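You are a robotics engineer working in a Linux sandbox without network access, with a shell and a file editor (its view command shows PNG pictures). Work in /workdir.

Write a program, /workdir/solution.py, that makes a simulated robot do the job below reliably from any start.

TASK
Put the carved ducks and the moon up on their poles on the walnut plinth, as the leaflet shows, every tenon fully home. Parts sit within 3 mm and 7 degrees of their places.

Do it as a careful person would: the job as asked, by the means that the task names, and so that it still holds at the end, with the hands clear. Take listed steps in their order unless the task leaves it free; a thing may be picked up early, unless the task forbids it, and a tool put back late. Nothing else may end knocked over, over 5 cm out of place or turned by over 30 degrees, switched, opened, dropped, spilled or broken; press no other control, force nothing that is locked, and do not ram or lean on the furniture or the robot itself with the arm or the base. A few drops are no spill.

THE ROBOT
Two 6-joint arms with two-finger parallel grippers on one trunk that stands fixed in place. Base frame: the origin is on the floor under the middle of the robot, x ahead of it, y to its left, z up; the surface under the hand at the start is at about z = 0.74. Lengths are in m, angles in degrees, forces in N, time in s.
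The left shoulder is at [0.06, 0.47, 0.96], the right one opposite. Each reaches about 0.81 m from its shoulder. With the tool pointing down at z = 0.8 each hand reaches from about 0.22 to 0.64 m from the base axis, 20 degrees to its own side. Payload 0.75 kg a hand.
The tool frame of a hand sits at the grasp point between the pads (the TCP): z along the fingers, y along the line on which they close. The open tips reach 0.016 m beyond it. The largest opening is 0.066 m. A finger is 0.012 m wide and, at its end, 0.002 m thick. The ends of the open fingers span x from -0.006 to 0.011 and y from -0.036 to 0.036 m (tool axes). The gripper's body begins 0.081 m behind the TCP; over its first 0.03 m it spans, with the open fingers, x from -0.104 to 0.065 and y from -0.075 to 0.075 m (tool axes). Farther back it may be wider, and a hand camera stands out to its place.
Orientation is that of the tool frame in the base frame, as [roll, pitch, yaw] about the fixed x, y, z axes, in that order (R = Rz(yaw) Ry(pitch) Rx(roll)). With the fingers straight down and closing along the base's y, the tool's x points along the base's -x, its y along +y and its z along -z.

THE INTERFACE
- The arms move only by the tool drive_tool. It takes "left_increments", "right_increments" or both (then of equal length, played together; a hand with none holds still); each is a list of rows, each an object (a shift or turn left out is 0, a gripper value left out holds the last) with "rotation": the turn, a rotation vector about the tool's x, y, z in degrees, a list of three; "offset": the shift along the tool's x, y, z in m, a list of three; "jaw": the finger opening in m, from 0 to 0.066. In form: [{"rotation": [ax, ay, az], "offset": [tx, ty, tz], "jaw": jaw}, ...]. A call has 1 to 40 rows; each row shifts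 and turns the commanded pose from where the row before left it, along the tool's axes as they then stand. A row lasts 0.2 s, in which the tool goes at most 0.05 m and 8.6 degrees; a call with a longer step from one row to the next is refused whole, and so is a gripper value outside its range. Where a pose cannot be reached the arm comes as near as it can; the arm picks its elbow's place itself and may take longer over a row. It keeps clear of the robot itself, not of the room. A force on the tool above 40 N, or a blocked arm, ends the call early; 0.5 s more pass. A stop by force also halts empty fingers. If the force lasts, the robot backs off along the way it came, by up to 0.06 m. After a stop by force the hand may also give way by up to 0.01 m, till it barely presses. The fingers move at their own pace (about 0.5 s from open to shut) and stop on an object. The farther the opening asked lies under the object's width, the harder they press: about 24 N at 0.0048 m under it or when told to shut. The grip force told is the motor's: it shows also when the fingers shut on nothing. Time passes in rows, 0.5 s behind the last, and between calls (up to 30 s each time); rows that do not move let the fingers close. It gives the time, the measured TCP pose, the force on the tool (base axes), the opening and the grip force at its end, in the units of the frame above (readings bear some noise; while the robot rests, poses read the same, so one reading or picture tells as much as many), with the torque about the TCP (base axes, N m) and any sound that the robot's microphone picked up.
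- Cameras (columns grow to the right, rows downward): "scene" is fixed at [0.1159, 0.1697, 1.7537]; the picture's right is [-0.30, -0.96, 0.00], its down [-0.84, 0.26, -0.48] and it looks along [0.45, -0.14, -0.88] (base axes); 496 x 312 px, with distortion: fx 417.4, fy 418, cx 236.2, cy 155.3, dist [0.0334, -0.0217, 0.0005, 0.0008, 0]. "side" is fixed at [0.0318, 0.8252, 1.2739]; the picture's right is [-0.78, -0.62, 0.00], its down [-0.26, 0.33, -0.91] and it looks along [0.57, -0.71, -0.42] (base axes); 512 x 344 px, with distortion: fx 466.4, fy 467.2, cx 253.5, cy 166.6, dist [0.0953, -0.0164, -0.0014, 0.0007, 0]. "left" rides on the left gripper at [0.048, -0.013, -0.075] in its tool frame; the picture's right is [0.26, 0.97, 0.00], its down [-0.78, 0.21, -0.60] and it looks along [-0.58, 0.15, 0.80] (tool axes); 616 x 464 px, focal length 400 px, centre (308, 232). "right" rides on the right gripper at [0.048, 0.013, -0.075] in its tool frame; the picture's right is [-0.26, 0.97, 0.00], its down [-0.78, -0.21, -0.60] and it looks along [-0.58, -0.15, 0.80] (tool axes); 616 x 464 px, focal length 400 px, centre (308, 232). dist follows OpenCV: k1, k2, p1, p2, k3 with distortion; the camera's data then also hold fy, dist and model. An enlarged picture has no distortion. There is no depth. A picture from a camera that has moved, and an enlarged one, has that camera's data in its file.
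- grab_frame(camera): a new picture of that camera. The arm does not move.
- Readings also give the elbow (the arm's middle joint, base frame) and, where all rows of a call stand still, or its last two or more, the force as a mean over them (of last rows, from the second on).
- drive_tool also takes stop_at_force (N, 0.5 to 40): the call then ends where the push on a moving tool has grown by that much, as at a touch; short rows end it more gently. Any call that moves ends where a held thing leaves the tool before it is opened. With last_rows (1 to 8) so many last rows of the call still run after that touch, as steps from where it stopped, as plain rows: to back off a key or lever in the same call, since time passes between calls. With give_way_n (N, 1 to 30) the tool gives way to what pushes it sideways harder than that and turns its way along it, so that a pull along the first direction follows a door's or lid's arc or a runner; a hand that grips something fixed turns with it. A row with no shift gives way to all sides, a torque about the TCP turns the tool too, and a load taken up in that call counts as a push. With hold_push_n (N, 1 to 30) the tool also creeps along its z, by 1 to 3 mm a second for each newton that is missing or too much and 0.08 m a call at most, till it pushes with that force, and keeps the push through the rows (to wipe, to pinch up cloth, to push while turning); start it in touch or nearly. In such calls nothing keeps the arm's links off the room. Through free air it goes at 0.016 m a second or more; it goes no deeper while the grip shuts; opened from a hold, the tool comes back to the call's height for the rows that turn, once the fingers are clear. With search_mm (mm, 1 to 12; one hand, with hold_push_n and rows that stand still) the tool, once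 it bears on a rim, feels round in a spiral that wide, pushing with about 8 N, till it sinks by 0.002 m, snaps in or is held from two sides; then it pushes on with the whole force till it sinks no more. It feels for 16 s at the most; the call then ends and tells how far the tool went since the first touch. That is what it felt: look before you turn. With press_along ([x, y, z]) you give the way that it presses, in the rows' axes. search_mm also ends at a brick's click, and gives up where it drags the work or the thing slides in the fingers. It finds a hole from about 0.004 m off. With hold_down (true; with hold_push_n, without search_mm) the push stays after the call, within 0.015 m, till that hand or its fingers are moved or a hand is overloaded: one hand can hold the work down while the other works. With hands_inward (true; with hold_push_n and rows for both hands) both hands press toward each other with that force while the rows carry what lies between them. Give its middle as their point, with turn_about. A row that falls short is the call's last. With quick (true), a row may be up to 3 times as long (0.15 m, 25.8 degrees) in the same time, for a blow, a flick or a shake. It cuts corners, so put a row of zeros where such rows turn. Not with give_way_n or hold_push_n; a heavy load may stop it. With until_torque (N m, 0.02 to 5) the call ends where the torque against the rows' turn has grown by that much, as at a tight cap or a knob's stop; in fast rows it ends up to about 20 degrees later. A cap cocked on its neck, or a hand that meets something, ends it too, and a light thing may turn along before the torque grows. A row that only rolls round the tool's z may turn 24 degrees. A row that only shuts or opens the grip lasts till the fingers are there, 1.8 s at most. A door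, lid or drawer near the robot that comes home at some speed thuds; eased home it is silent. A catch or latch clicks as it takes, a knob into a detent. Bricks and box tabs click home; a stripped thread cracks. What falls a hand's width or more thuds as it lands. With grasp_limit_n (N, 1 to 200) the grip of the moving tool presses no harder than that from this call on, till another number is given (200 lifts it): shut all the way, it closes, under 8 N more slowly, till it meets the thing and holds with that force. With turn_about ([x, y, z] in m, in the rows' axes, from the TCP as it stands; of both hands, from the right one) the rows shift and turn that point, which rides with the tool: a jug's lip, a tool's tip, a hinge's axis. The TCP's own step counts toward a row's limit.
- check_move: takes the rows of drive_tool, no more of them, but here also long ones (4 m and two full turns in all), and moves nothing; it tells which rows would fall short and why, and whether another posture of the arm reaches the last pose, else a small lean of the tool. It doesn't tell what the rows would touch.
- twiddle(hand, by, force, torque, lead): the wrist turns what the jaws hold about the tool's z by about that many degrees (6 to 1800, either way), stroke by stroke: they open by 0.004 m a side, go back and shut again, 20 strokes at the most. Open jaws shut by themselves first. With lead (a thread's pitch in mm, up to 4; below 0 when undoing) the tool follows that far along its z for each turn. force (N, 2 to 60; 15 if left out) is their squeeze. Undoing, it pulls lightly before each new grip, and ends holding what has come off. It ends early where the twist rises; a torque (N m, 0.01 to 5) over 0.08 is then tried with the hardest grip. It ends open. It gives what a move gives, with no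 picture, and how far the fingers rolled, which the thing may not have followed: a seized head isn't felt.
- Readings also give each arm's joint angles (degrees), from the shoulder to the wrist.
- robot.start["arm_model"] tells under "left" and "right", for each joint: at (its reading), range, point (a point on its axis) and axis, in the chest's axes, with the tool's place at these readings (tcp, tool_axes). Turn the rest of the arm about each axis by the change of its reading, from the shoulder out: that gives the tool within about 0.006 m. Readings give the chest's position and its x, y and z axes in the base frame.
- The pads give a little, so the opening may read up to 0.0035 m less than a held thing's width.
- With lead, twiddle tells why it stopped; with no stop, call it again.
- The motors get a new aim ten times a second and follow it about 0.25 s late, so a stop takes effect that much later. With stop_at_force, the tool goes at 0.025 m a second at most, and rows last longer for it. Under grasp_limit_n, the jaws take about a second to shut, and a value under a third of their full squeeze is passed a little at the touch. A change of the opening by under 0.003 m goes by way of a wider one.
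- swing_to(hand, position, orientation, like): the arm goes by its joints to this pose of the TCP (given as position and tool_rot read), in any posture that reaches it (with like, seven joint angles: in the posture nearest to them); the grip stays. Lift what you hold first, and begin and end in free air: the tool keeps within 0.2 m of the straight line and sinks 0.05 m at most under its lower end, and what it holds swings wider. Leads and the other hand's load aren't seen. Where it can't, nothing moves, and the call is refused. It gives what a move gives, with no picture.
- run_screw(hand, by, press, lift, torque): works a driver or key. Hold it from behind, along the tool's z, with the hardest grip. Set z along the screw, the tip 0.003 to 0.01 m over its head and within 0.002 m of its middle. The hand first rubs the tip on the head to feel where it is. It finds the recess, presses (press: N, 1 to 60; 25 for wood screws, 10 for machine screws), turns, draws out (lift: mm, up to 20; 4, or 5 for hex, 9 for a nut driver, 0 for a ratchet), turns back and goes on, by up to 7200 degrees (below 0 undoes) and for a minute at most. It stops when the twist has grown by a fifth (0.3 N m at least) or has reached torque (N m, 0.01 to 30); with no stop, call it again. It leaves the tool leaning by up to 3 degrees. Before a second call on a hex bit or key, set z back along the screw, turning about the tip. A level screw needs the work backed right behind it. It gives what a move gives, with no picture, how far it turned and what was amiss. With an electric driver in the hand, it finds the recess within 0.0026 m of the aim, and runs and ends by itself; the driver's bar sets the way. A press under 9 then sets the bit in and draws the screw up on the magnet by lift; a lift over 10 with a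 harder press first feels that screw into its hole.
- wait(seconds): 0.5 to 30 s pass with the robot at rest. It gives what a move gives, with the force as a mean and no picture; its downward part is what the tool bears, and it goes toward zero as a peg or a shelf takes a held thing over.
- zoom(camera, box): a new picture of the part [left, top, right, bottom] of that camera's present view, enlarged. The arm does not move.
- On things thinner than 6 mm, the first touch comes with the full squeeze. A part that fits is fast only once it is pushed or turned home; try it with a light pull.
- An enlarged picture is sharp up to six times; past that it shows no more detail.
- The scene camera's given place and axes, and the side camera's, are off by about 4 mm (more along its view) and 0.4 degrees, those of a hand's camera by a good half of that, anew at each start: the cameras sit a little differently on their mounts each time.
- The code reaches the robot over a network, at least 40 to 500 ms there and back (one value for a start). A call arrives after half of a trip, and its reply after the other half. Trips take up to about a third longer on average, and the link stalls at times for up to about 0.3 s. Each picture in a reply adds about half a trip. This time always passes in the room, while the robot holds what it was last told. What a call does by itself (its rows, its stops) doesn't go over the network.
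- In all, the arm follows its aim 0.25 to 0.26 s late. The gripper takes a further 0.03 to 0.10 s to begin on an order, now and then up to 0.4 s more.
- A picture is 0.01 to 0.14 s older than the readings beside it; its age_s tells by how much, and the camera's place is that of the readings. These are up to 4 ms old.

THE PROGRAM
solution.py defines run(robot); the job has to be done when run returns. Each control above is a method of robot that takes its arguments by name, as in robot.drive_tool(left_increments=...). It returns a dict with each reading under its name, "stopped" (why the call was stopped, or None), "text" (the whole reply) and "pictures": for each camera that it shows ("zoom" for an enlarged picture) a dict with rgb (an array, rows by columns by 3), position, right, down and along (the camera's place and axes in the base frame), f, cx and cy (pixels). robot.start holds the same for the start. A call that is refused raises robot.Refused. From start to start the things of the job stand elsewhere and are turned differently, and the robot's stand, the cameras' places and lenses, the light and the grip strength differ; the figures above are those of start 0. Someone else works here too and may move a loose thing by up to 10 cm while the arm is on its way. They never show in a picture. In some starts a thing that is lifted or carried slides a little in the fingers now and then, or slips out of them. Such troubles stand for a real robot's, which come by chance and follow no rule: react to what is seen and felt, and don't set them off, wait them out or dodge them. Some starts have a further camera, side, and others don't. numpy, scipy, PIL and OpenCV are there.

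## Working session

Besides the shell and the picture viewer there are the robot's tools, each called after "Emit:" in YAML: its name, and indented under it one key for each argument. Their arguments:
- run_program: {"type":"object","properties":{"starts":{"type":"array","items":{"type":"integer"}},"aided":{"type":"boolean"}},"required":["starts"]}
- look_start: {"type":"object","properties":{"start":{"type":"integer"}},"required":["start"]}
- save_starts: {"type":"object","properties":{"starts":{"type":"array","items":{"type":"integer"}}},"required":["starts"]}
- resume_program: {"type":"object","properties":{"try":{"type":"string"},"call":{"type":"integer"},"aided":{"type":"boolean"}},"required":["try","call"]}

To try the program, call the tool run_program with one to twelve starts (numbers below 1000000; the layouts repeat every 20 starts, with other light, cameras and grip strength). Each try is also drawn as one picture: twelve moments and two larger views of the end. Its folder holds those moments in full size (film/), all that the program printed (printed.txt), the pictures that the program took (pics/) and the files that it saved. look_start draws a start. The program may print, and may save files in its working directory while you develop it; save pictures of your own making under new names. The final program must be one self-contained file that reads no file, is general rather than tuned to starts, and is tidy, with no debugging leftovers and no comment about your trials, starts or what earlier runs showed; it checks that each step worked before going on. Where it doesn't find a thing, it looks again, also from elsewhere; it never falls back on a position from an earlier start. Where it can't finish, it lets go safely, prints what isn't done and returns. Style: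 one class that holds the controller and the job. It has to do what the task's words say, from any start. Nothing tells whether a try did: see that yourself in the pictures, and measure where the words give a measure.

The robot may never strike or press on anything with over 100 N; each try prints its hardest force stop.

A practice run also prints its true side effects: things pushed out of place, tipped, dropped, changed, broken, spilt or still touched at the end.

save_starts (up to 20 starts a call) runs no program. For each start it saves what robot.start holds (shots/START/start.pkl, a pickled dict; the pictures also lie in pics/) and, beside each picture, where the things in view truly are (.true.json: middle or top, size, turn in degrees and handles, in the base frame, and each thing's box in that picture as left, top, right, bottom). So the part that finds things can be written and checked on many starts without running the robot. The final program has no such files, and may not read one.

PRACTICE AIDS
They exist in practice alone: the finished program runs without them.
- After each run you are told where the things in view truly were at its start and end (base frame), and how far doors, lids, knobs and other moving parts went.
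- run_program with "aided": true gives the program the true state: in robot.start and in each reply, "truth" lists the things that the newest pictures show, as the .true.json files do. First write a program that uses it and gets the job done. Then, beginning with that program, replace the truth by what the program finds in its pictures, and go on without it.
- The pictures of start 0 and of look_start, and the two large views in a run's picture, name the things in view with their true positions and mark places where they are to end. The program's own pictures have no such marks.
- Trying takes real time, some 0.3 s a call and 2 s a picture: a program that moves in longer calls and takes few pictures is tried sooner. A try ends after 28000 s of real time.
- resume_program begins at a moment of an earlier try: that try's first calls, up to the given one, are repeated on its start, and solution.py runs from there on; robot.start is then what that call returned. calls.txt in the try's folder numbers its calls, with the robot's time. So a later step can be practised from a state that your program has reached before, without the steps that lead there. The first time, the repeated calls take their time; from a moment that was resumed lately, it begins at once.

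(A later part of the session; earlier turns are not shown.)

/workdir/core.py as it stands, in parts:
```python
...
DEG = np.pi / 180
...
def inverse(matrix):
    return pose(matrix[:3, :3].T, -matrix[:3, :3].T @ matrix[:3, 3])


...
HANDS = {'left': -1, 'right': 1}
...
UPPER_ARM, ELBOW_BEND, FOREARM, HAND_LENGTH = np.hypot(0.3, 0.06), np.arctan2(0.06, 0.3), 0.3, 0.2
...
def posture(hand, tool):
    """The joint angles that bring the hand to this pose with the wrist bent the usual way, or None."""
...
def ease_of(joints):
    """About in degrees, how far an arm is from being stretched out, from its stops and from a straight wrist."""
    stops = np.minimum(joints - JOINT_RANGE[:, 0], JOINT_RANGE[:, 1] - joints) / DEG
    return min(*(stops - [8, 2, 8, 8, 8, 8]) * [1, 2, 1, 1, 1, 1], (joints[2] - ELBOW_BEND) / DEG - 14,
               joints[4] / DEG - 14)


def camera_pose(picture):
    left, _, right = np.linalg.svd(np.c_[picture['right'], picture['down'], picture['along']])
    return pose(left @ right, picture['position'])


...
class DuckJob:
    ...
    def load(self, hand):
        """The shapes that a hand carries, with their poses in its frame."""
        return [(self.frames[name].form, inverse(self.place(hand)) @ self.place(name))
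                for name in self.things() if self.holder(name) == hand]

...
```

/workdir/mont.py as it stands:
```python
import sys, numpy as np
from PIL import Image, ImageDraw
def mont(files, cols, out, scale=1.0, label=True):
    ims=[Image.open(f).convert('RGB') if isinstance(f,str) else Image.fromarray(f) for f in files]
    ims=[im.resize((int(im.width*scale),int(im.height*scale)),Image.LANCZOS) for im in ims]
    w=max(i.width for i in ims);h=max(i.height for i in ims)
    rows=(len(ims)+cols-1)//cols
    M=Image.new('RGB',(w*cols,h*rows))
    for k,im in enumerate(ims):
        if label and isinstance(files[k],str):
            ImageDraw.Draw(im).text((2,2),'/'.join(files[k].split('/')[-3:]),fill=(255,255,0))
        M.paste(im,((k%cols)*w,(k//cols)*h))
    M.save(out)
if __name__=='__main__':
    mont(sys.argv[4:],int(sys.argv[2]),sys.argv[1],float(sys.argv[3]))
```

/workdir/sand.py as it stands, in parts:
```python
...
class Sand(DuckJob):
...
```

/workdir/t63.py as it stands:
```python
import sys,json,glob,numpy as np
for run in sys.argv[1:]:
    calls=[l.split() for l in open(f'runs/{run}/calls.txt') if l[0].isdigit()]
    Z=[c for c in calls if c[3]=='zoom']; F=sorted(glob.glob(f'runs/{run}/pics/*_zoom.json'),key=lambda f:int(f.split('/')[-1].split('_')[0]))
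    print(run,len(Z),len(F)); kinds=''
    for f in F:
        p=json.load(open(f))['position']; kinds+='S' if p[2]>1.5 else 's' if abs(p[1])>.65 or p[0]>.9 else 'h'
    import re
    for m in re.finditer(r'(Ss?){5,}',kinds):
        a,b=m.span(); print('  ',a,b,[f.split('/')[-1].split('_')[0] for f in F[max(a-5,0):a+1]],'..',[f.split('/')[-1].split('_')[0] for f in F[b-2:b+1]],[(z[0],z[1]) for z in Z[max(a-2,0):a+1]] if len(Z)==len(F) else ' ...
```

Emit:
run_program:
  starts: [102,103,104,105,106,107,108,109,110,111,112,113]

```text
start 102: the program ran to its end; ended at 1776 s after 1096 calls; force stops 0; side effects: none; picture: runs/034_start102/film.png
truly, at the start (base frame, m): walnut plinth middle [0.528, 0.126, 0.758], turned -88.0 degrees; shortest pole middle [0.52, 0.344, 0.787], turned -91.0 degrees; cherry duck body middle [0.587, -0.11, 0.767], turned -90.0 degrees; cherry duck head middle [0.523, -0.215, 0.781], turned -90.0 degrees; short pole middle [0.523, 0.474, 0.8], turned -91.0 degrees; black duck body middle [0.459, -0.11, 0.767], turned -90.0 degrees; black duck head middle [0.651, -0.215, 0.781], turned -90.0 degrees; middle pole middle [0.522, 0.409, 0.812], turned -91.0 degrees; pale duck body middle [0.523, -0.11, 0.767], turned -90.0 degrees; pale duck head middle [0.459, -0.215, 0.781], turned -90.0 degrees; long pole middle [0.623, 0.472, 0.825], turned -91.0 degrees; walnut duck body middle [0.651, -0.11, 0.767], turned -90.0 degrees; walnut duck head middle [0.587, -0.215, 0.781], turned -90.0 degrees; longest pole middle [0.622, 0.407, 0.837], turned -91.0 degrees; gilded moon middle [0.62, 0.342, 0.789], turned -91.0 degrees; duck board middle [0.555, -0.155, 0.751], turned -90.0 degrees
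truly, at the end (base frame, m): walnut plinth middle [0.528, 0.126, 0.758], turned -88.0 degrees; shortest pole middle [0.497, 0.197, 0.799], turned 2.0 degrees; cherry duck body middle [0.497, 0.206, 0.84], turned -87.0 degrees; cherry duck head middle [0.499, 0.167, 0.868], turned -87.0 degrees; short pole middle [0.502, 0.053, 0.812], turned -178.0 degrees; black duck body middle [0.503, 0.045, 0.865], turned 93.0 degrees; black duck head middle [0.5, 0.084, 0.893], turned 92.0 degrees; middle pole middle [0.568, 0.012, 0.824], turned -177.0 degrees; pale duck body middle [0.568, 0.004, 0.89], turned 92.0 degrees; pale duck head middle [0.566, 0.043, 0.918], turned 92.0 degrees; long pole middle [0.559, 0.242, 0.837], turned -88.0 degrees; walnut duck body middle [0.559, 0.251, 0.915], turned -89.0 degrees; walnut duck head middle [0.56, 0.211, 0.943], turned -88.0 degrees; longest pole middle [0.564, 0.128, 0.849], turned -86.0 degrees; gilded moon middle [0.564, 0.127, 0.946], turned -88.0 degrees; blue duster middle [0.483, 0.624, 0.755]
All parts are home.

start 103: the program ran to its end; ended at 1656 s after 1140 calls; force stops 0; side effects: none; picture: runs/034_start103/film.png
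truly, at the start (base frame, m): walnut plinth middle [0.528, 0.131, 0.758], turned -93.0 degrees; shortest pole middle [0.514, 0.35, 0.787], turned -96.0 degrees; cherry duck body middle [0.587, -0.11, 0.767], turned -90.0 degrees; cherry duck head middle [0.523, -0.216, 0.781], turned -90.0 degrees; short pole middle [0.528, 0.479, 0.8], turned -96.0 degrees; black duck body middle [0.459, -0.11, 0.767], turned -90.0 degrees; black duck head middle [0.651, -0.216, 0.781], turned -90.0 degrees; middle pole middle [0.521, 0.414, 0.812], turned -96.0 degrees; pale duck body middle [0.523, -0.11, 0.767], turned -90.0 degrees; pale duck head middle [0.459, -0.216, 0.781], turned -90.0 degrees; long pole middle [0.627, 0.468, 0.825], turned -96.0 degrees; walnut duck body middle [0.651, -0.11, 0.767], turned -90.0 degrees; walnut duck head middle [0.587, -0.216, 0.781], turned -90.0 degrees; longest pole middle [0.62, 0.403, 0.837], turned -96.0 degrees; gilded moon middle [0.613, 0.338, 0.789], turned -96.0 degrees; duck board middle [0.555, -0.155, 0.751], turned -90.0 degrees
truly, at the end (base frame, m): walnut plinth middle [0.528, 0.131, 0.758], turned -93.0 degrees; shortest pole middle [0.503, 0.205, 0.799], turned -3.0 degrees; cherry duck body middle [0.503, 0.213, 0.84], turned -93.0 degrees; cherry duck head middle [0.502, 0.175, 0.868], turned -93.0 degrees; short pole middle [0.495, 0.061, 0.812], turned -4.0 degrees; black duck body middle [0.495, 0.052, 0.865], turned 88.0 degrees; black duck head middle [0.496, 0.091, 0.893], turned 87.0 degrees; middle pole middle [0.557, 0.014, 0.824], turned 177.0 degrees; pale duck body middle [0.557, 0.006, 0.89], turned 87.0 degrees; pale duck head middle [0.559, 0.045, 0.918], turned 87.0 degrees; long pole middle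 [0.568, 0.244, 0.837], turned -93.0 degrees; walnut duck body middle [0.569, 0.253, 0.915], turned -93.0 degrees; walnut duck head middle [0.567, 0.214, 0.943], turned -93.0 degrees; longest pole middle [0.563, 0.129, 0.849], turned 178.0 degrees; gilded moon middle [0.563, 0.129, 0.946], turned -93.0 degrees; blue duster middle [0.484, 0.624, 0.755]
All parts are home.

start 104: the program ran to its end; ended at 1511 s after 1104 calls; force stops 0; side effects: none; picture: runs/034_start104/film.png
truly, at the start (base frame, m): walnut plinth middle [0.543, 0.125, 0.758], turned -84.0 degrees; shortest pole middle [0.517, 0.351, 0.787], turned -85.0 degrees; cherry duck body middle [0.587, -0.11, 0.767], turned -90.0 degrees; cherry duck head middle [0.523, -0.216, 0.781], turned -90.0 degrees; short pole middle [0.506, 0.48, 0.8], turned -85.0 degrees; black duck body middle [0.459, -0.11, 0.767], turned -90.0 degrees; black duck head middle [0.651, -0.216, 0.781], turned -90.0 degrees; middle pole middle [0.511, 0.416, 0.812], turned -85.0 degrees; pale duck body middle [0.523, -0.11, 0.767], turned -90.0 degrees; pale duck head middle [0.459, -0.216, 0.781], turned -90.0 degrees; long pole middle [0.605, 0.489, 0.825], turned -85.0 degrees; walnut duck body middle [0.651, -0.11, 0.767], turned -90.0 degrees; walnut duck head middle [0.587, -0.216, 0.781], turned -90.0 degrees; longest pole middle [0.611, 0.424, 0.837], turned -85.0 degrees; gilded moon middle [0.617, 0.36, 0.789], turned -85.0 degrees; duck board middle [0.555, -0.155, 0.751], turned -90.0 degrees
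truly, at the end (base frame, m): walnut plinth middle [0.543, 0.125, 0.758], turned -84.0 degrees; shortest pole middle [0.507, 0.193, 0.799], turned 6.0 degrees; cherry duck body middle [0.506, 0.202, 0.84], turned -83.0 degrees; cherry duck head middle [0.511, 0.163, 0.868], turned -84.0 degrees; short pole middle [0.522, 0.05, 0.812], turned 6.0 degrees; black duck body middle [0.523, 0.042, 0.865], turned 96.0 degrees; black duck head middle [0.519, 0.081, 0.893], turned 96.0 degrees; middle pole middle [0.591, 0.014, 0.824], turned -84.0 degrees; pale duck body middle [0.591, 0.006, 0.89], turned 97.0 degrees; pale duck head middle [0.587, 0.045, 0.918], turned 96.0 degrees; long pole middle [0.566, 0.243, 0.837], turned -83.0 degrees; walnut duck body middle [0.565, 0.252, 0.915], turned -83.0 degrees; walnut duck head middle [0.57, 0.213, 0.943], turned -83.0 degrees; longest pole middle [0.578, 0.129, 0.849], turned -82.0 degrees; gilded moon middle [0.578, 0.129, 0.946], turned -83.0 degrees; blue duster middle [0.484, 0.624, 0.755]
Setback: the left arm was stopped on its way.
All parts are home.

start 105: the program ran to its end; ended at 1996 s after 1239 calls; force stops 3, the hardest at 40 N; side effects: none; picture: runs/034_start105/film.png
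truly, at the start (base frame, m): walnut plinth middle [0.539, 0.133, 0.758], turned -88.0 degrees; shortest pole middle [0.511, 0.351, 0.787], turned -90.0 degrees; cherry duck body middle [0.587, -0.11, 0.767], turned -90.0 degrees; cherry duck head middle [0.523, -0.216, 0.781], turned -90.0 degrees; short pole middle [0.511, 0.481, 0.8], turned -90.0 degrees; black duck body middle [0.459, -0.11, 0.767], turned -90.0 degrees; black duck head middle [0.651, -0.216, 0.781], turned -90.0 degrees; middle pole middle [0.511, 0.416, 0.812], turned -90.0 degrees; pale duck body middle [0.523, -0.11, 0.767], turned -90.0 degrees; pale duck head middle [0.459, -0.216, 0.781], turned -90.0 degrees; long pole middle [0.611, 0.481, 0.825], turned -90.0 degrees; walnut duck body middle [0.651, -0.11, 0.767], turned -90.0 degrees; walnut duck head middle [0.587, -0.216, 0.781], turned -90.0 degrees; longest pole middle [0.611, 0.416, 0.837], turned -90.0 degrees; gilded moon middle [0.611, 0.351, 0.789], turned -90.0 degrees; duck board middle [0.555, -0.155, 0.751], turned -90.0 degrees
truly, at the end (base frame, m): walnut plinth middle [0.539, 0.133, 0.758], turned -88.0 degrees; shortest pole middle [0.508, 0.204, 0.799], turned 3.0 degrees; cherry duck body middle [0.508, 0.212, 0.84], turned -87.0 degrees; cherry duck head middle [0.51, 0.173, 0.868], turned -88.0 degrees; short pole middle [0.513, 0.06, 0.812], turned 2.0 degrees; black duck body middle [0.513, 0.051, 0.865], turned 92.0 degrees; black duck head middle [0.512, 0.09, 0.893], turned 92.0 degrees; middle pole middle [0.578, 0.019, 0.824], turned -178.0 degrees; pale duck body middle [0.578, 0.01, 0.89], turned 92.0 degrees; pale duck head middle [0.576, 0.049, 0.918], turned 91.0 degrees; long pole middle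 [0.57, 0.249, 0.837], turned -88.0 degrees; walnut duck body middle [0.57, 0.257, 0.915], turned -89.0 degrees; walnut duck head middle [0.571, 0.218, 0.943], turned -88.0 degrees; longest pole middle [0.574, 0.134, 0.849], turned -88.0 degrees; gilded moon middle [0.575, 0.133, 0.946], turned -88.0 degrees; blue duster middle [0.484, 0.624, 0.755]
Setback: the right arm was stopped on its way.
Setback: the right arm was stopped on its way.
Setback: the right arm was stopped on its way.
All parts are home.

start 106: the program ran to its end; ended at 2065 s after 1216 calls; force stops 0; side effects: none; picture: runs/034_start106/film.png
truly, at the start (base frame, m): walnut plinth middle [0.55, 0.13, 0.758], turned -90.0 degrees; shortest pole middle [0.52, 0.363, 0.787], turned -90.0 degrees; cherry duck body middle [0.587, -0.11, 0.767], turned -90.0 degrees; cherry duck head middle [0.523, -0.216, 0.781], turned -90.0 degrees; short pole middle [0.521, 0.493, 0.8], turned -90.0 degrees; black duck body middle [0.459, -0.11, 0.767], turned -90.0 degrees; black duck head middle [0.651, -0.216, 0.781], turned -90.0 degrees; middle pole middle [0.521, 0.428, 0.812], turned -90.0 degrees; pale duck body middle [0.523, -0.11, 0.767], turned -90.0 degrees; pale duck head middle [0.459, -0.216, 0.781], turned -90.0 degrees; long pole middle [0.621, 0.492, 0.825], turned -90.0 degrees; walnut duck body middle [0.651, -0.11, 0.767], turned -90.0 degrees; walnut duck head middle [0.587, -0.216, 0.781], turned -90.0 degrees; longest pole middle [0.621, 0.427, 0.837], turned -90.0 degrees; gilded moon middle [0.62, 0.362, 0.789], turned -90.0 degrees; duck board middle [0.555, -0.155, 0.751], turned -90.0 degrees
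truly, at the end (base frame, m): walnut plinth middle [0.55, 0.13, 0.758], turned -90.0 degrees; shortest pole middle [0.521, 0.202, 0.799], turned 0.0 degrees; cherry duck body middle [0.521, 0.21, 0.84], turned -89.0 degrees; cherry duck head middle [0.522, 0.171, 0.868], turned -90.0 degrees; short pole middle [0.521, 0.058, 0.812], turned 0.0 degrees; black duck body middle [0.521, 0.049, 0.865], turned 90.0 degrees; black duck head middle [0.521, 0.088, 0.893], turned 90.0 degrees; middle pole middle [0.585, 0.015, 0.824], turned 180.0 degrees; pale duck body middle [0.585, 0.007, 0.89], turned 90.0 degrees; pale duck head middle [0.585, 0.046, 0.918], turned 90.0 degrees; long pole middle [0.585, 0.245, 0.837], turned -180.0 degrees; walnut duck body middle [0.585, 0.253, 0.915], turned -90.0 degrees; walnut duck head middle [0.585, 0.214, 0.943], turned -90.0 degrees; longest pole middle [0.585, 0.13, 0.849], turned -90.0 degrees; gilded moon middle [0.585, 0.13, 0.946], turned -90.0 degrees; blue duster middle [0.484, 0.624, 0.755]
Setback: the cherry body slipped out of the fingers.
All parts are home.

start 107: the program ran to its end; ended at 1784 s after 1108 calls; force stops 0; side effects: none; picture: runs/034_start107/film.png
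truly, at the start (base frame, m): walnut plinth middle [0.55, 0.131, 0.758], turned -99.0 degrees; shortest pole middle [0.508, 0.355, 0.787], turned -91.0 degrees; cherry duck body middle [0.587, -0.11, 0.767], turned -90.0 degrees; cherry duck head middle [0.523, -0.216, 0.781], turned -90.0 degrees; short pole middle [0.511, 0.485, 0.8], turned -91.0 degrees; black duck body middle [0.459, -0.11, 0.767], turned -90.0 degrees; black duck head middle [0.651, -0.216, 0.781], turned -90.0 degrees; middle pole middle [0.51, 0.42, 0.812], turned -91.0 degrees; pale duck body middle [0.523, -0.11, 0.767], turned -90.0 degrees; pale duck head middle [0.459, -0.216, 0.781], turned -90.0 degrees; long pole middle [0.611, 0.483, 0.825], turned -91.0 degrees; walnut duck body middle [0.651, -0.11, 0.767], turned -90.0 degrees; walnut duck head middle [0.587, -0.216, 0.781], turned -90.0 degrees; longest pole middle [0.61, 0.418, 0.837], turned -91.0 degrees; gilded moon middle [0.608, 0.353, 0.789], turned -91.0 degrees; duck board middle [0.555, -0.155, 0.751], turned -90.0 degrees
truly, at the end (base frame, m): walnut plinth middle [0.55, 0.131, 0.758], turned -99.0 degrees; shortest pole middle [0.533, 0.207, 0.799], turned -9.0 degrees; cherry duck body middle [0.534, 0.215, 0.84], turned -99.0 degrees; cherry duck head middle [0.528, 0.176, 0.868], turned -99.0 degrees; short pole middle [0.51, 0.064, 0.812], turned 171.0 degrees; black duck body middle [0.509, 0.056, 0.865], turned 81.0 degrees; black duck head middle [0.515, 0.094, 0.893], turned 81.0 degrees; middle pole middle [0.566, 0.012, 0.824], turned 171.0 degrees; pale duck body middle [0.565, 0.004, 0.89], turned 82.0 degrees; pale duck head middle [0.571, 0.042, 0.918], turned 82.0 degrees; long pole middle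 [0.603, 0.239, 0.837], turned -99.0 degrees; walnut duck body middle [0.604, 0.247, 0.915], turned -99.0 degrees; walnut duck head middle [0.598, 0.209, 0.943], turned -99.0 degrees; longest pole middle [0.585, 0.125, 0.849], turned 171.0 degrees; gilded moon middle [0.585, 0.125, 0.946], turned -99.0 degrees; blue duster middle [0.484, 0.624, 0.755]
All parts are home.

start 108: the program ran to its end; ended at 1724 s after 1125 calls; force stops 0; side effects: none; picture: runs/034_start108/film.png
truly, at the start (base frame, m): walnut plinth middle [0.55, 0.13, 0.758], turned -90.0 degrees; shortest pole middle [0.527, 0.363, 0.787], turned -79.0 degrees; cherry duck body middle [0.587, -0.11, 0.767], turned -90.0 degrees; cherry duck head middle [0.523, -0.216, 0.781], turned -90.0 degrees; short pole middle [0.503, 0.491, 0.8], turned -79.0 degrees; black duck body middle [0.459, -0.11, 0.767], turned -90.0 degrees; black duck head middle [0.651, -0.216, 0.781], turned -90.0 degrees; middle pole middle [0.515, 0.427, 0.812], turned -79.0 degrees; pale duck body middle [0.523, -0.11, 0.767], turned -90.0 degrees; pale duck head middle [0.459, -0.216, 0.781], turned -90.0 degrees; long pole middle [0.601, 0.509, 0.825], turned -79.0 degrees; walnut duck body middle [0.651, -0.11, 0.767], turned -90.0 degrees; walnut duck head middle [0.587, -0.216, 0.781], turned -90.0 degrees; longest pole middle [0.613, 0.445, 0.837], turned -79.0 degrees; gilded moon middle [0.625, 0.381, 0.789], turned -79.0 degrees; duck board middle [0.555, -0.155, 0.751], turned -90.0 degrees
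truly, at the end (base frame, m): walnut plinth middle [0.55, 0.13, 0.758], turned -90.0 degrees; shortest pole middle [0.521, 0.202, 0.799], turned 0.0 degrees; cherry duck body middle [0.521, 0.21, 0.84], turned -89.0 degrees; cherry duck head middle [0.521, 0.171, 0.868], turned -90.0 degrees; short pole middle [0.521, 0.058, 0.812], turned 1.0 degrees; black duck body middle [0.521, 0.049, 0.865], turned 90.0 degrees; black duck head middle [0.521, 0.088, 0.893], turned 90.0 degrees; middle pole middle [0.585, 0.015, 0.824], turned -91.0 degrees; pale duck body middle [0.585, 0.007, 0.89], turned 90.0 degrees; pale duck head middle [0.585, 0.046, 0.918], turned 90.0 degrees; long pole middle [0.585, 0.245, 0.837], turned -90.0 degrees; walnut duck body middle [0.585, 0.253, 0.915], turned -90.0 degrees; walnut duck head middle [0.585, 0.214, 0.943], turned -90.0 degrees; longest pole middle [0.585, 0.13, 0.849], turned -91.0 degrees; gilded moon middle [0.585, 0.13, 0.946], turned -90.0 degrees; blue duster middle [0.484, 0.624, 0.755]
Setback: the shortest pole is not where it was.
All parts are home.

start 109: the program ran to its end; ended at 1779 s after 1031 calls; force stops 0; side effects: none; picture: runs/034_start109/film.png
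truly, at the start (base frame, m): walnut plinth middle [0.537, 0.127, 0.758], turned -99.0 degrees; shortest pole middle [0.522, 0.343, 0.787], turned -94.0 degrees; cherry duck body middle [0.587, -0.11, 0.767], turned -90.0 degrees; cherry duck head middle [0.523, -0.216, 0.781], turned -90.0 degrees; short pole middle [0.531, 0.473, 0.8], turned -94.0 degrees; black duck body middle [0.459, -0.11, 0.767], turned -90.0 degrees; black duck head middle [0.651, -0.216, 0.781], turned -90.0 degrees; middle pole middle [0.527, 0.408, 0.812], turned -94.0 degrees; pale duck body middle [0.523, -0.11, 0.767], turned -90.0 degrees; pale duck head middle [0.459, -0.216, 0.781], turned -90.0 degrees; long pole middle [0.631, 0.465, 0.825], turned -94.0 degrees; walnut duck body middle [0.651, -0.11, 0.767], turned -90.0 degrees; walnut duck head middle [0.587, -0.216, 0.781], turned -90.0 degrees; longest pole middle [0.626, 0.4, 0.837], turned -94.0 degrees; gilded moon middle [0.622, 0.336, 0.789], turned -94.0 degrees; duck board middle [0.555, -0.155, 0.751], turned -90.0 degrees
truly, at the end (base frame, m): walnut plinth middle [0.537, 0.127, 0.758], turned -99.0 degrees; shortest pole middle [0.519, 0.202, 0.799], turned -8.0 degrees; cherry duck body middle [0.521, 0.21, 0.84], turned -98.0 degrees; cherry duck head middle [0.515, 0.172, 0.868], turned -99.0 degrees; short pole middle [0.497, 0.06, 0.812], turned -10.0 degrees; black duck body middle [0.496, 0.052, 0.865], turned 80.0 degrees; black duck head middle [0.502, 0.091, 0.893], turned 81.0 degrees; middle pole middle [0.553, 0.008, 0.824], turned 171.0 degrees; pale duck body middle [0.552, -0.001, 0.89], turned 82.0 degrees; pale duck head middle [0.558, 0.038, 0.918], turned 81.0 degrees; long pole middle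 [0.589, 0.235, 0.837], turned -99.0 degrees; walnut duck body middle [0.59, 0.243, 0.915], turned -99.0 degrees; walnut duck head middle [0.584, 0.205, 0.943], turned -99.0 degrees; longest pole middle [0.571, 0.122, 0.849], turned -99.0 degrees; gilded moon middle [0.572, 0.122, 0.946], turned -99.0 degrees; blue duster middle [0.484, 0.624, 0.755]
All parts are home.

start 110: the program ran to its end; ended at 1603 s after 1166 calls; force stops 0; side effects: none; picture: runs/034_start110/film.png
truly, at the start (base frame, m): walnut plinth middle [0.54, 0.129, 0.758], turned -92.0 degrees; shortest pole middle [0.527, 0.348, 0.787], turned -85.0 degrees; cherry duck body middle [0.587, -0.11, 0.767], turned -90.0 degrees; cherry duck head middle [0.523, -0.215, 0.781], turned -90.0 degrees; short pole middle [0.517, 0.478, 0.8], turned -85.0 degrees; black duck body middle [0.459, -0.11, 0.767], turned -90.0 degrees; black duck head middle [0.651, -0.215, 0.781], turned -90.0 degrees; middle pole middle [0.522, 0.413, 0.812], turned -85.0 degrees; pale duck body middle [0.523, -0.11, 0.767], turned -90.0 degrees; pale duck head middle [0.459, -0.215, 0.781], turned -90.0 degrees; long pole middle [0.616, 0.486, 0.825], turned -85.0 degrees; walnut duck body middle [0.651, -0.11, 0.767], turned -90.0 degrees; walnut duck head middle [0.587, -0.215, 0.781], turned -90.0 degrees; longest pole middle [0.622, 0.421, 0.837], turned -85.0 degrees; gilded moon middle [0.627, 0.356, 0.789], turned -85.0 degrees; duck board middle [0.555, -0.155, 0.751], turned -90.0 degrees
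truly, at the end (base frame, m): walnut plinth middle [0.54, 0.129, 0.758], turned -92.0 degrees; shortest pole middle [0.514, 0.202, 0.799], turned -2.0 degrees; cherry duck body middle [0.515, 0.21, 0.84], turned -92.0 degrees; cherry duck head middle [0.513, 0.171, 0.868], turned -92.0 degrees; short pole middle [0.509, 0.058, 0.812], turned -2.0 degrees; black duck body middle [0.509, 0.049, 0.865], turned 88.0 degrees; black duck head middle [0.511, 0.088, 0.893], turned 88.0 degrees; middle pole middle [0.572, 0.012, 0.824], turned 178.0 degrees; pale duck body middle [0.572, 0.004, 0.89], turned 88.0 degrees; pale duck head middle [0.573, 0.043, 0.918], turned 88.0 degrees; long pole middle [0.579, 0.243, 0.837], turned -92.0 degrees; walnut duck body middle [0.58, 0.251, 0.915], turned -92.0 degrees; walnut duck head middle [0.579, 0.212, 0.943], turned -92.0 degrees; longest pole middle [0.575, 0.128, 0.849], turned -92.0 degrees; gilded moon middle [0.576, 0.128, 0.946], turned -91.0 degrees; blue duster middle [0.483, 0.624, 0.755]
All parts are home.

start 111: the program ran to its end; ended at 1398 s after 1028 calls; force stops 0; side effects: none; picture: runs/034_start111/film.png
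truly, at the start (base frame, m): walnut plinth middle [0.526, 0.126, 0.758], turned -92.0 degrees; shortest pole middle [0.514, 0.355, 0.787], turned -94.0 degrees; cherry duck body middle [0.587, -0.11, 0.767], turned -90.0 degrees; cherry duck head middle [0.523, -0.215, 0.781], turned -90.0 degrees; short pole middle [0.523, 0.485, 0.8], turned -94.0 degrees; black duck body middle [0.459, -0.11, 0.767], turned -90.0 degrees; black duck head middle [0.651, -0.215, 0.781], turned -90.0 degrees; middle pole middle [0.519, 0.42, 0.812], turned -94.0 degrees; pale duck body middle [0.523, -0.11, 0.767], turned -90.0 degrees; pale duck head middle [0.459, -0.215, 0.781], turned -90.0 degrees; long pole middle [0.623, 0.477, 0.825], turned -94.0 degrees; walnut duck body middle [0.651, -0.11, 0.767], turned -90.0 degrees; walnut duck head middle [0.587, -0.215, 0.781], turned -90.0 degrees; longest pole middle [0.618, 0.412, 0.837], turned -94.0 degrees; gilded moon middle [0.613, 0.347, 0.789], turned -94.0 degrees; duck board middle [0.555, -0.155, 0.751], turned -90.0 degrees
truly, at the end (base frame, m): walnut plinth middle [0.526, 0.126, 0.758], turned -92.0 degrees; shortest pole middle [0.5, 0.199, 0.799], turned -2.0 degrees; cherry duck body middle [0.501, 0.207, 0.84], turned -92.0 degrees; cherry duck head middle [0.499, 0.168, 0.868], turned -92.0 degrees; short pole middle [0.494, 0.055, 0.812], turned -2.0 degrees; black duck body middle [0.494, 0.047, 0.865], turned 88.0 degrees; black duck head middle [0.496, 0.086, 0.893], turned 88.0 degrees; middle pole middle [0.557, 0.01, 0.824], turned 177.0 degrees; pale duck body middle [0.556, 0.002, 0.89], turned 88.0 degrees; pale duck head middle [0.558, 0.041, 0.918], turned 88.0 degrees; long pole middle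 [0.566, 0.24, 0.837], turned -93.0 degrees; walnut duck body middle [0.566, 0.248, 0.915], turned -93.0 degrees; walnut duck head middle [0.564, 0.209, 0.943], turned -92.0 degrees; longest pole middle [0.561, 0.124, 0.849], turned 178.0 degrees; gilded moon middle [0.561, 0.124, 0.946], turned -91.0 degrees; blue duster middle [0.483, 0.624, 0.755]
Setback: the pale head is not where it was.
All parts are home.

start 112: the program ran to its end; ended at 1750 s after 1141 calls; force stops 0; side effects: none; picture: runs/034_start112/film.png
truly, at the start (base frame, m): walnut plinth middle [0.55, 0.13, 0.758], turned -90.0 degrees; shortest pole middle [0.517, 0.355, 0.787], turned -95.0 degrees; cherry duck body middle [0.587, -0.11, 0.767], turned -90.0 degrees; cherry duck head middle [0.523, -0.215, 0.781], turned -90.0 degrees; short pole middle [0.529, 0.485, 0.8], turned -95.0 degrees; black duck body middle [0.459, -0.11, 0.767], turned -90.0 degrees; black duck head middle [0.651, -0.215, 0.781], turned -90.0 degrees; middle pole middle [0.523, 0.42, 0.812], turned -95.0 degrees; pale duck body middle [0.523, -0.11, 0.767], turned -90.0 degrees; pale duck head middle [0.459, -0.215, 0.781], turned -90.0 degrees; long pole middle [0.628, 0.475, 0.825], turned -95.0 degrees; walnut duck body middle [0.651, -0.11, 0.767], turned -90.0 degrees; walnut duck head middle [0.587, -0.215, 0.781], turned -90.0 degrees; longest pole middle [0.622, 0.411, 0.837], turned -95.0 degrees; gilded moon middle [0.616, 0.346, 0.789], turned -95.0 degrees; duck board middle [0.555, -0.155, 0.751], turned -90.0 degrees
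truly, at the end (base frame, m): walnut plinth middle [0.55, 0.13, 0.758], turned -90.0 degrees; shortest pole middle [0.521, 0.202, 0.799], turned 0.0 degrees; cherry duck body middle [0.521, 0.21, 0.84], turned -90.0 degrees; cherry duck head middle [0.522, 0.171, 0.868], turned -90.0 degrees; short pole middle [0.521, 0.058, 0.812], turned 0.0 degrees; black duck body middle [0.522, 0.05, 0.865], turned 90.0 degrees; black duck head middle [0.521, 0.089, 0.893], turned 90.0 degrees; middle pole middle [0.585, 0.015, 0.824], turned -179.0 degrees; pale duck body middle [0.585, 0.007, 0.89], turned 90.0 degrees; pale duck head middle [0.585, 0.046, 0.918], turned 90.0 degrees; long pole middle [0.585, 0.245, 0.837], turned 180.0 degrees; walnut duck body middle [0.585, 0.254, 0.915], turned -90.0 degrees; walnut duck head middle [0.584, 0.215, 0.943], turned -90.0 degrees; longest pole middle [0.585, 0.13, 0.849], turned -179.0 degrees; gilded moon middle [0.585, 0.13, 0.946], turned -90.0 degrees; blue duster middle [0.483, 0.624, 0.755]
All parts are home.

start 113: the program ran to its end; ended at 1783 s after 1123 calls; force stops 0; side effects: none; picture: runs/034_start113/film.png
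truly, at the start (base frame, m): walnut plinth middle [0.53, 0.127, 0.758], turned -83.0 degrees; shortest pole middle [0.51, 0.345, 0.787], turned -90.0 degrees; cherry duck body middle [0.587, -0.11, 0.767], turned -90.0 degrees; cherry duck head middle [0.523, -0.215, 0.781], turned -90.0 degrees; short pole middle [0.51, 0.475, 0.8], turned -90.0 degrees; black duck body middle [0.459, -0.11, 0.767], turned -90.0 degrees; black duck head middle [0.651, -0.215, 0.781], turned -90.0 degrees; middle pole middle [0.51, 0.41, 0.812], turned -90.0 degrees; pale duck body middle [0.523, -0.11, 0.767], turned -90.0 degrees; pale duck head middle [0.459, -0.215, 0.781], turned -90.0 degrees; long pole middle [0.61, 0.475, 0.825], turned -90.0 degrees; walnut duck body middle [0.651, -0.11, 0.767], turned -90.0 degrees; walnut duck head middle [0.587, -0.215, 0.781], turned -90.0 degrees; longest pole middle [0.61, 0.41, 0.837], turned -90.0 degrees; gilded moon middle [0.61, 0.345, 0.789], turned -90.0 degrees; duck board middle [0.555, -0.155, 0.751], turned -90.0 degrees
truly, at the end (base frame, m): walnut plinth middle [0.53, 0.127, 0.758], turned -83.0 degrees; shortest pole middle [0.493, 0.195, 0.799], turned 7.0 degrees; cherry duck body middle [0.492, 0.203, 0.84], turned -83.0 degrees; cherry duck head middle [0.497, 0.164, 0.868], turned -83.0 degrees; short pole middle [0.51, 0.051, 0.812], turned 7.0 degrees; black duck body middle [0.511, 0.043, 0.865], turned 98.0 degrees; black duck head middle [0.506, 0.081, 0.893], turned 97.0 degrees; middle pole middle [0.578, 0.016, 0.824], turned -83.0 degrees; pale duck body middle [0.579, 0.008, 0.89], turned 96.0 degrees; pale duck head middle [0.576, 0.046, 0.918], turned 96.0 degrees; long pole middle [0.551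, 0.245, 0.837], turned -83.0 degrees; walnut duck body middle [0.551, 0.254, 0.915], turned -83.0 degrees; walnut duck head middle [0.555, 0.215, 0.943], turned -83.0 degrees; longest pole middle [0.565, 0.131, 0.849], turned -83.0 degrees; gilded moon middle [0.565, 0.131, 0.946], turned -83.0 degrees; blue duster middle [0.483, 0.624, 0.755]
All parts are home.
```

```bash
cd /workdir; cp solution.py tmp/solution_034.py; sync; python3 t63.py 034_start{104,105,106,108,111}; cat runs/034_start105/printed.txt
```

```text
034_start104 320 320
   2 15 ['001', '003', '006'] .. ['029', '030', '035'] [('1', '0.8'), ('3', '4.8'), ('5', '8.0')]
   155 171 ['589', '590', '591', '596', '601', '616'] .. ['637', '638', '639'] [('547', '733.8'), ('551', '737.6'), ('566', '762.8')]
   173 187 ['636', '637', '638', '639', '640', '641'] .. ['656', '657', '660'] [('589', '774.0'), ('590', '774.2'), ('591', '774.5')]
034_start105 361 361
   2 15 ['001', '003', '006'] .. ['031', '032', '037'] [('1', '0.9'), ('3', '5.3'), ('5', '8.8')]
   225 237 ['865', '866', '873', '874', '881', '882'] .. ['898', '899', '905'] [('813', '1322.9'), ('819', '1337.0'), ('820', '1337.9')]
   238 250 ['895', '896', '898', '899', '905', '906'] .. ['922', '923', '928'] [('837', '1353.5'), ('843', '1368.7'), ('844', '1369.7')]
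   252 270 ['920', '922', '923', '928', '929', '940'] .. ['965', '966', '970'] [('866', '1396.4'), ('867', '1396.8'), ('877', '1425.2')]
034_start106 341 341
   2 15 ['001', '004', '006'] .. ['032', '033', '039'] [('1', '0.9'), ('3', '5.6'), ('5', '8.8')]
   189 205 ['728', '732', '733', '744', '745', '750'] .. ['772', '773', '774'] [('685', '1153.5'), ('686', '1154.1'), ('691', '1170.0')]
034_start108 307 307
   2 15 ['001', '003', '006'] .. ['031', '032', '037'] [('1', '0.7'), ('3', '5.0'), ('5', '8.1')]
   192 204 ['762', '763', '769', '770', '775', '776'] .. ['793', '794', '799'] [('714', '1081.4'), ('719', '1096.3'), ('720', '1096.9')]
034_start111 296 296
   2 15 ['001', '003', '006'] .. ['030', '031', '036'] [('1', '0.8'), ('3', '4.5'), ('5', '7.2')]
   196 211 ['733', '734', '735', '736', '742', '745'] .. ['768', '769', '773'] [('681', '913.2'), ('687', '936.9'), ('690', '942.9')]
Setback: the right arm was stopped on its way.
Setback: the right arm was stopped on its way.
Setback: the right arm was stopped on its way.
All parts are home.
```

View /workdir/runs/034_start105/film.png

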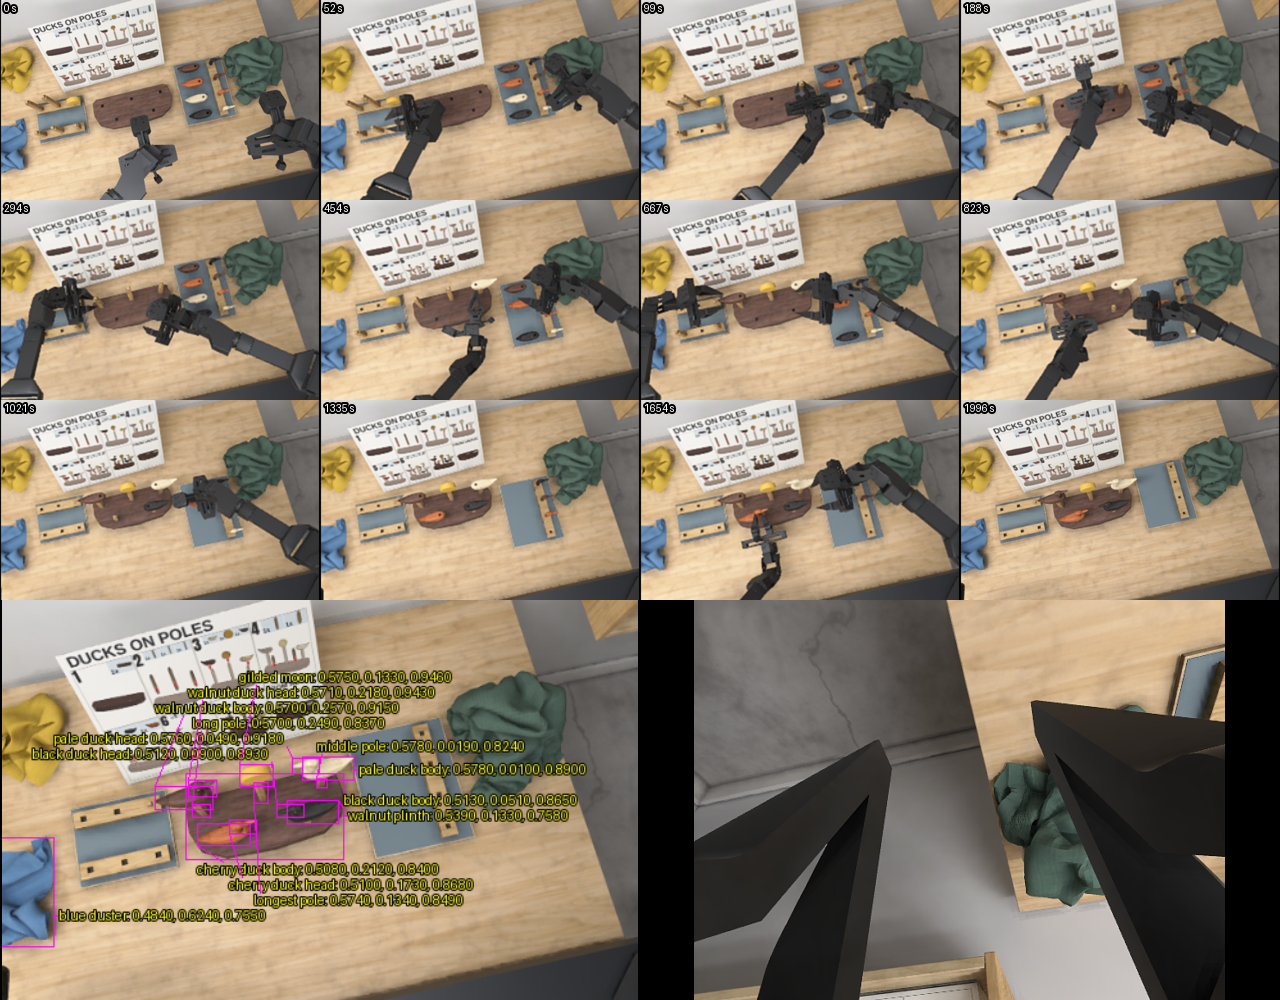

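```bash
cd /workdir; R=runs/034_start105; sed -n '806,820p;836,845p;860,879p' $R/calls.txt | tr '\n' ';'; echo; for k in 873 874 881 905 928 929 940 970; do echo $k $(cat $R/pics/${k}_zoom.json | cut -c1-150); done; ls $R/pics | grep png | awk -F_ '$1>965 && $1<1030 {printf "%s ", $1}'; python3 mont.py tmp/a.png 4 0.75 $R/pics/{866,873,874,881,905,928,929,940}_zoom.png; which ffmpeg; ls $R/film
```

```text
806 1304.2 s drive_tool;807 1313.8 s drive_tool;808 1316.4 s drive_tool;809 1320.1 s drive_tool;810 1321.2 s drive_tool;811 1322.2 s drive_tool;812 1322.4 s zoom;813 1322.9 s zoom;814 1326.2 s drive_tool;815 1329.7 s drive_tool;816 1334.6 s drive_tool;817 1335.7 s drive_tool;818 1336.7 s drive_tool;819 1337.0 s zoom;820 1337.9 s zoom;836 1353.0 s zoom;837 1353.5 s zoom;838 1360.0 s drive_tool;839 1361.4 s drive_tool;840 1366.1 s drive_tool;841 1367.1 s drive_tool;842 1368.1 s drive_tool;843 1368.7 s zoom;844 1369.7 s zoom;845 1371.0 s drive_tool;860 1384.0 s zoom;861 1384.5 s zoom;862 1390.3 s drive_tool;863 1394.0 s drive_tool;864 1395.0 s drive_tool;865 1396.0 s drive_tool;866 1396.4 s zoom;867 1396.8 s zoom;868 1399.7 s drive_tool;869 1403.2 s drive_tool;870 1408.1 s drive_tool;871 1413.2 s drive_tool;872 1415.7 s drive_tool;873 1416.7 s drive_tool;874 1418.2 s drive_tool;875 1420.0 s drive_tool;876 1425.0 s drive_tool;877 1425.2 s zoom;878 1426.6 s drive_tool;879 1427.6 s drive_tool;
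873 {"position": [0.4073, 0.1759, 1.0239], "right": [0.5675, 0.8075, -0.1608], "down": [0.259, 0.0103, 0.9658], "along": [0.7816, -0.5898, -0.2033], "f":
874 {"position": [0.5769, -0.0255, 1.085], "right": [0.9873, -0.0749, -0.1397], "down": [-0.147, -0.7627, -0.6298], "along": [-0.0595, 0.6424, -0.764], "f
881 {"position": [0.214, -0.4566, 1.0908], "right": [0.2089, 0.9763, 0.0559], "down": [0.6039, -0.1739, 0.7779], "along": [0.7692, -0.1287, -0.6259], "f":
905 {"position": [0.2061, -0.4599, 1.0861], "right": [0.213, 0.9741, 0.076], "down": [0.5892, -0.1901, 0.7853], "along": [0.7795, -0.1225, -0.6144], "f":
928 {"position": [0.4074, 0.1774, 1.03], "right": [0.562, 0.813, -0.1526], "down": [0.2498, 0.0092, 0.9682], "along": [0.7885, -0.5823, -0.1979], "f": 400
929 {"position": [0.5741, -0.0228, 1.0819], "right": [0.9839, -0.062, -0.1673], "down": [-0.1537, -0.7705, -0.6186], "along": [-0.0905, 0.6344, -0.7677],
940 {"position": [0.3288, 0.1041, 1.8118], "right": [-0.2122, -0.9772, 0.0], "down": [-0.9543, 0.2072, -0.2156], "along": [0.2107, -0.0457, -0.9765], "f":
970 {"position": [0.4228, -0.021, 0.8598], "right": [0.2596, -0.7587, -0.5974], "down": [-0.6286, -0.6024, 0.492], "along": [-0.7331, 0.2478, -0.6333], "f
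1000 1001 1002 1003 1012 1013 1018 1019 1020 1021 1025 1029 966 970 974 987 993 994 00_0s.png
01_52s.png
02_99s.png
03_188s.png
04_294s.png
05_454s.png
06_667s.png
07_823s.png
08_1021s.png
09_1335s.png
10_1654s.png
11_1996s.pngwhich: no ffmpeg in (/usr/local/sbin:/usr/local/bin:/usr/sbin:/usr/bin:/sbin:/bin)
```

View /workdir/tmp/a.png

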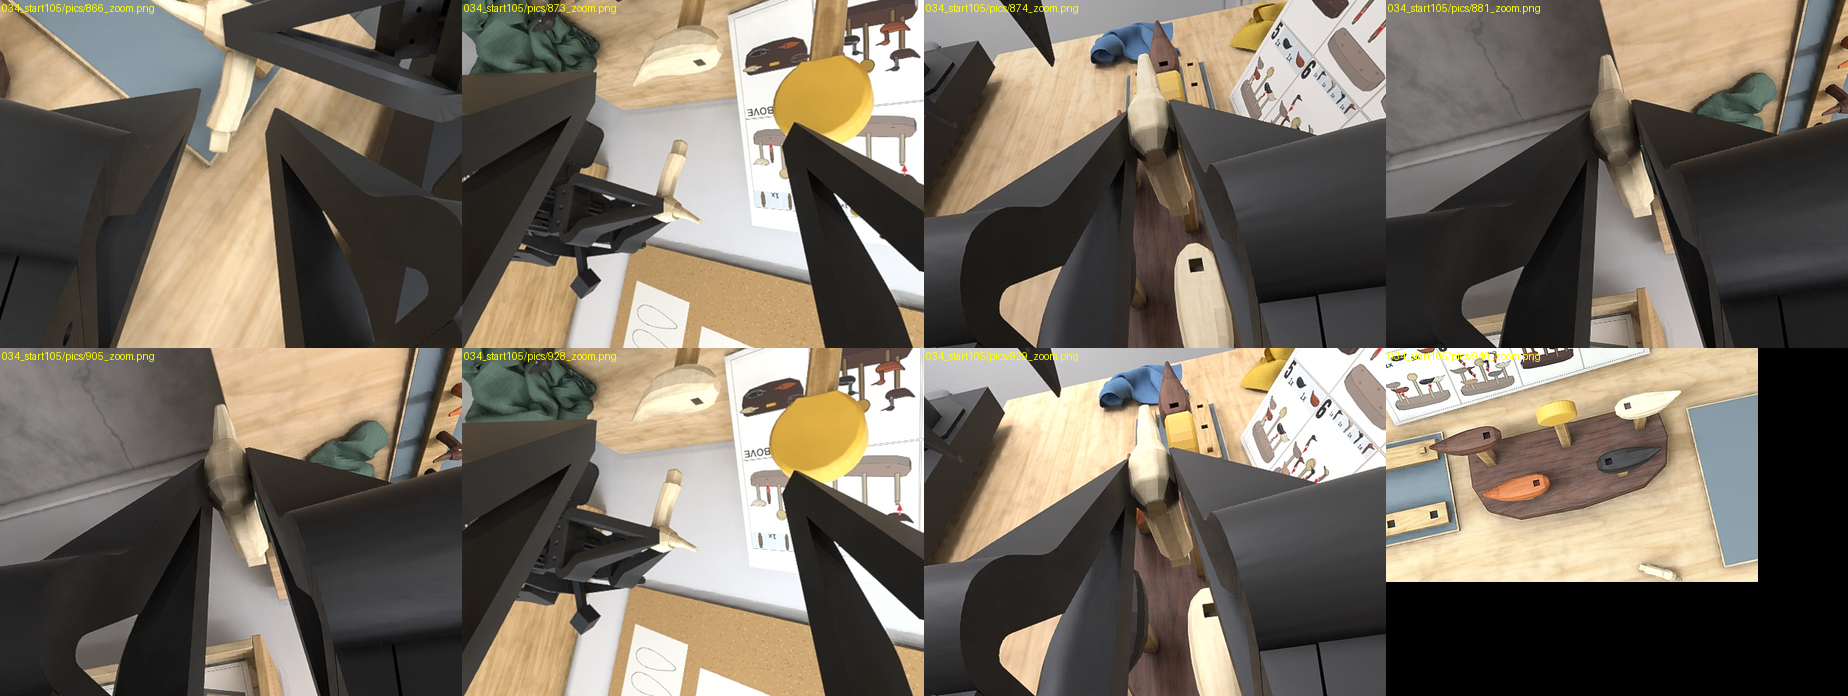

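```bash
cd /workdir; cat > t68.py <<'E'
from sand import *
import json,sys,glob
j=Sand(0,False); run=sys.argv[1]; lo,hi=int(sys.argv[2]),int(sys.argv[3])
for f in sorted(glob.glob(f'runs/{run}/pics/*_zoom.json'),key=lambda f:int(f.split('/')[-1].split('_')[0])):
    k=int(f.split('/')[-1].split('_')[0]); d=json.load(open(f))
    if lo<=k<=hi and d['position'][2]<1.5:
        out=[]
        for h in HANDS:
            T=camera_pose(d)@inverse(j.frames[h+' camera'].base); q=posture(h,T)
            if q is not None: out.append(f"{h} {(T[:3,3]*1000).round()} q{(q/DEG).round()} bend {(q[2]-ELBOW_BEND)/DEG:.0f} ease {ease_of(q):.0f}")
        print(k,' | '.join(out))
E
python3 t68.py 034_start105 790 935 | cut -c1-220; echo; python3 t68.py 034_start104 585 616 | cut -c1-220;  sed -n '549,567p' runs/034_start104/calls.txt | tr '\n' ';'; python3 mont.py tmp/a.png 4 0.75 runs/034_start104/pics/{596,601,638,656}_zoom.png runs/034_start108/pics/{763,769,770,775}_zoom.png runs/034_start111/pics/{742,745,768,773}_zoom.png
```

```text
794 right [ 491.  -42. 1004.] q[ 34.  33.  63.  40.  60. -70.] bend 52 ease 38
795 left [468. 163. 840.] q[  59.   52.   99. -104.   83.   61.] bend 88 ease 32
797 
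802 right [ 364. -262.  843.] q[ 14.  14. 131.  68.  44.  48.] bend 119 ease 30
806 right [ 360. -247.  822.] q[ 17.  18. 130.  71.  41.  47.] bend 119 ease 27
817 right [ 366. -221.  833.] q[ 21.  17. 127.  71.  39.  51.] bend 116 ease 25
823 left [325.  48. 920.] q[37. 33. 89. 64. 76. 73.] bend 77 ease 42
824 right [295. -18. 913.] q[44. 31. 93. 65. 66. 28.] bend 81 ease 52
828 left [315.  31. 913.] q[39. 34. 91. 69. 72. 71.] bend 79 ease 46
829 right [295. -18. 914.] q[44. 31. 93. 66. 66. 27.] bend 81 ease 52
840 left [297.   6. 900.] q[43. 36. 89. 71. 69. 70.] bend 78 ease 49
841 right [317. -40. 933.] q[40. 29. 92. 63. 70. 28.] bend 80 ease 48
848 right [306. -24. 972.] q[ 70.   9. 116. -91.  24. -37.] bend 105 ease 10
849 left [362.   2. 906.] q[ 49.  24. 110. 116.  26.  63.] bend 98 ease 12
853 right [321. -20. 939.] q[  69.   14.  116. -102.   24.  -24.] bend 104 ease 10
854 left [362.   2. 906.] q[ 49.  24. 109. 116.  26.  63.] bend 98 ease 12
865 right [345.  -2. 923.] q[  66.   20.  110. -105.   22.  -23.] bend 99 ease 8
866 left [355.  31. 925.] q[ 47.  18. 115. 113.  27.  65.] bend 104 ease 13
873 left [ 476.  123. 1002.] q[ 38.  12.  95.  10.  31. -15.] bend 84 ease 17
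874 right [ 573.   36. 1020.] q[32. 63. 22. 71. 59. 98.] bend 11 ease -3
881 right [ 280. -467. 1031.] q[  1. -37. 129.  -0.  73.  -1.] bend 118 ease 41
886 
890 
895 
899 
905 right [ 273. -469. 1027.] q[ -1. -39. 131.   1.  72.  -3.] bend 120 ease 39
910 
914 
919 
923 
928 left [ 477.  125. 1008.] q[ 38.  12.  95.   8.  31. -14.] bend 84 ease 17
929 right [ 567.   38. 1016.] q[32. 63. 22. 70. 60. 99.] bend 11 ease -3

588 right [446.   3. 927.] q[ 44.  32.  80.  40.  36. -57.] bend 68 ease 22
589 left [482. 178. 848.] q[  44.   28.   98.  -40.   38. -110.] bend 87 ease 24
591 
596 left [370. -89. 826.] q[ 55.  51.  59.  28.  47. -80.] bend 48 ease 33 | right [371. -89. 825.] q[ 57.  60.  42. -16. 106. 147.] bend 31 ease 12
601 left [ 372. -101.  801.] q[ 56.  56.  55.  27.  46. -79.] bend 44 ease 24 | right [ 373. -101.  800.] q[ 56.  59.  50. -16.  99. 148.] bend 38 ease 19
549 736.7 s drive_tool;550 737.5 s drive_tool;551 737.6 s zoom;552 739.6 s drive_tool;553 741.2 s drive_tool;554 742.4 s drive_tool;555 744.0 s drive_tool;556 744.8 s drive_tool;557 745.8 s drive_tool;558 748.4 s drive_tool;559 751.6 s drive_tool;560 753.2 s drive_tool;561 754.3 s drive_tool;562 755.5 s drive_tool;563 759.7 s drive_tool;564 761.5 s drive_tool;565 762.7 s drive_tool;566 762.8 s zoom;567 763.8 s drive_tool;
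```

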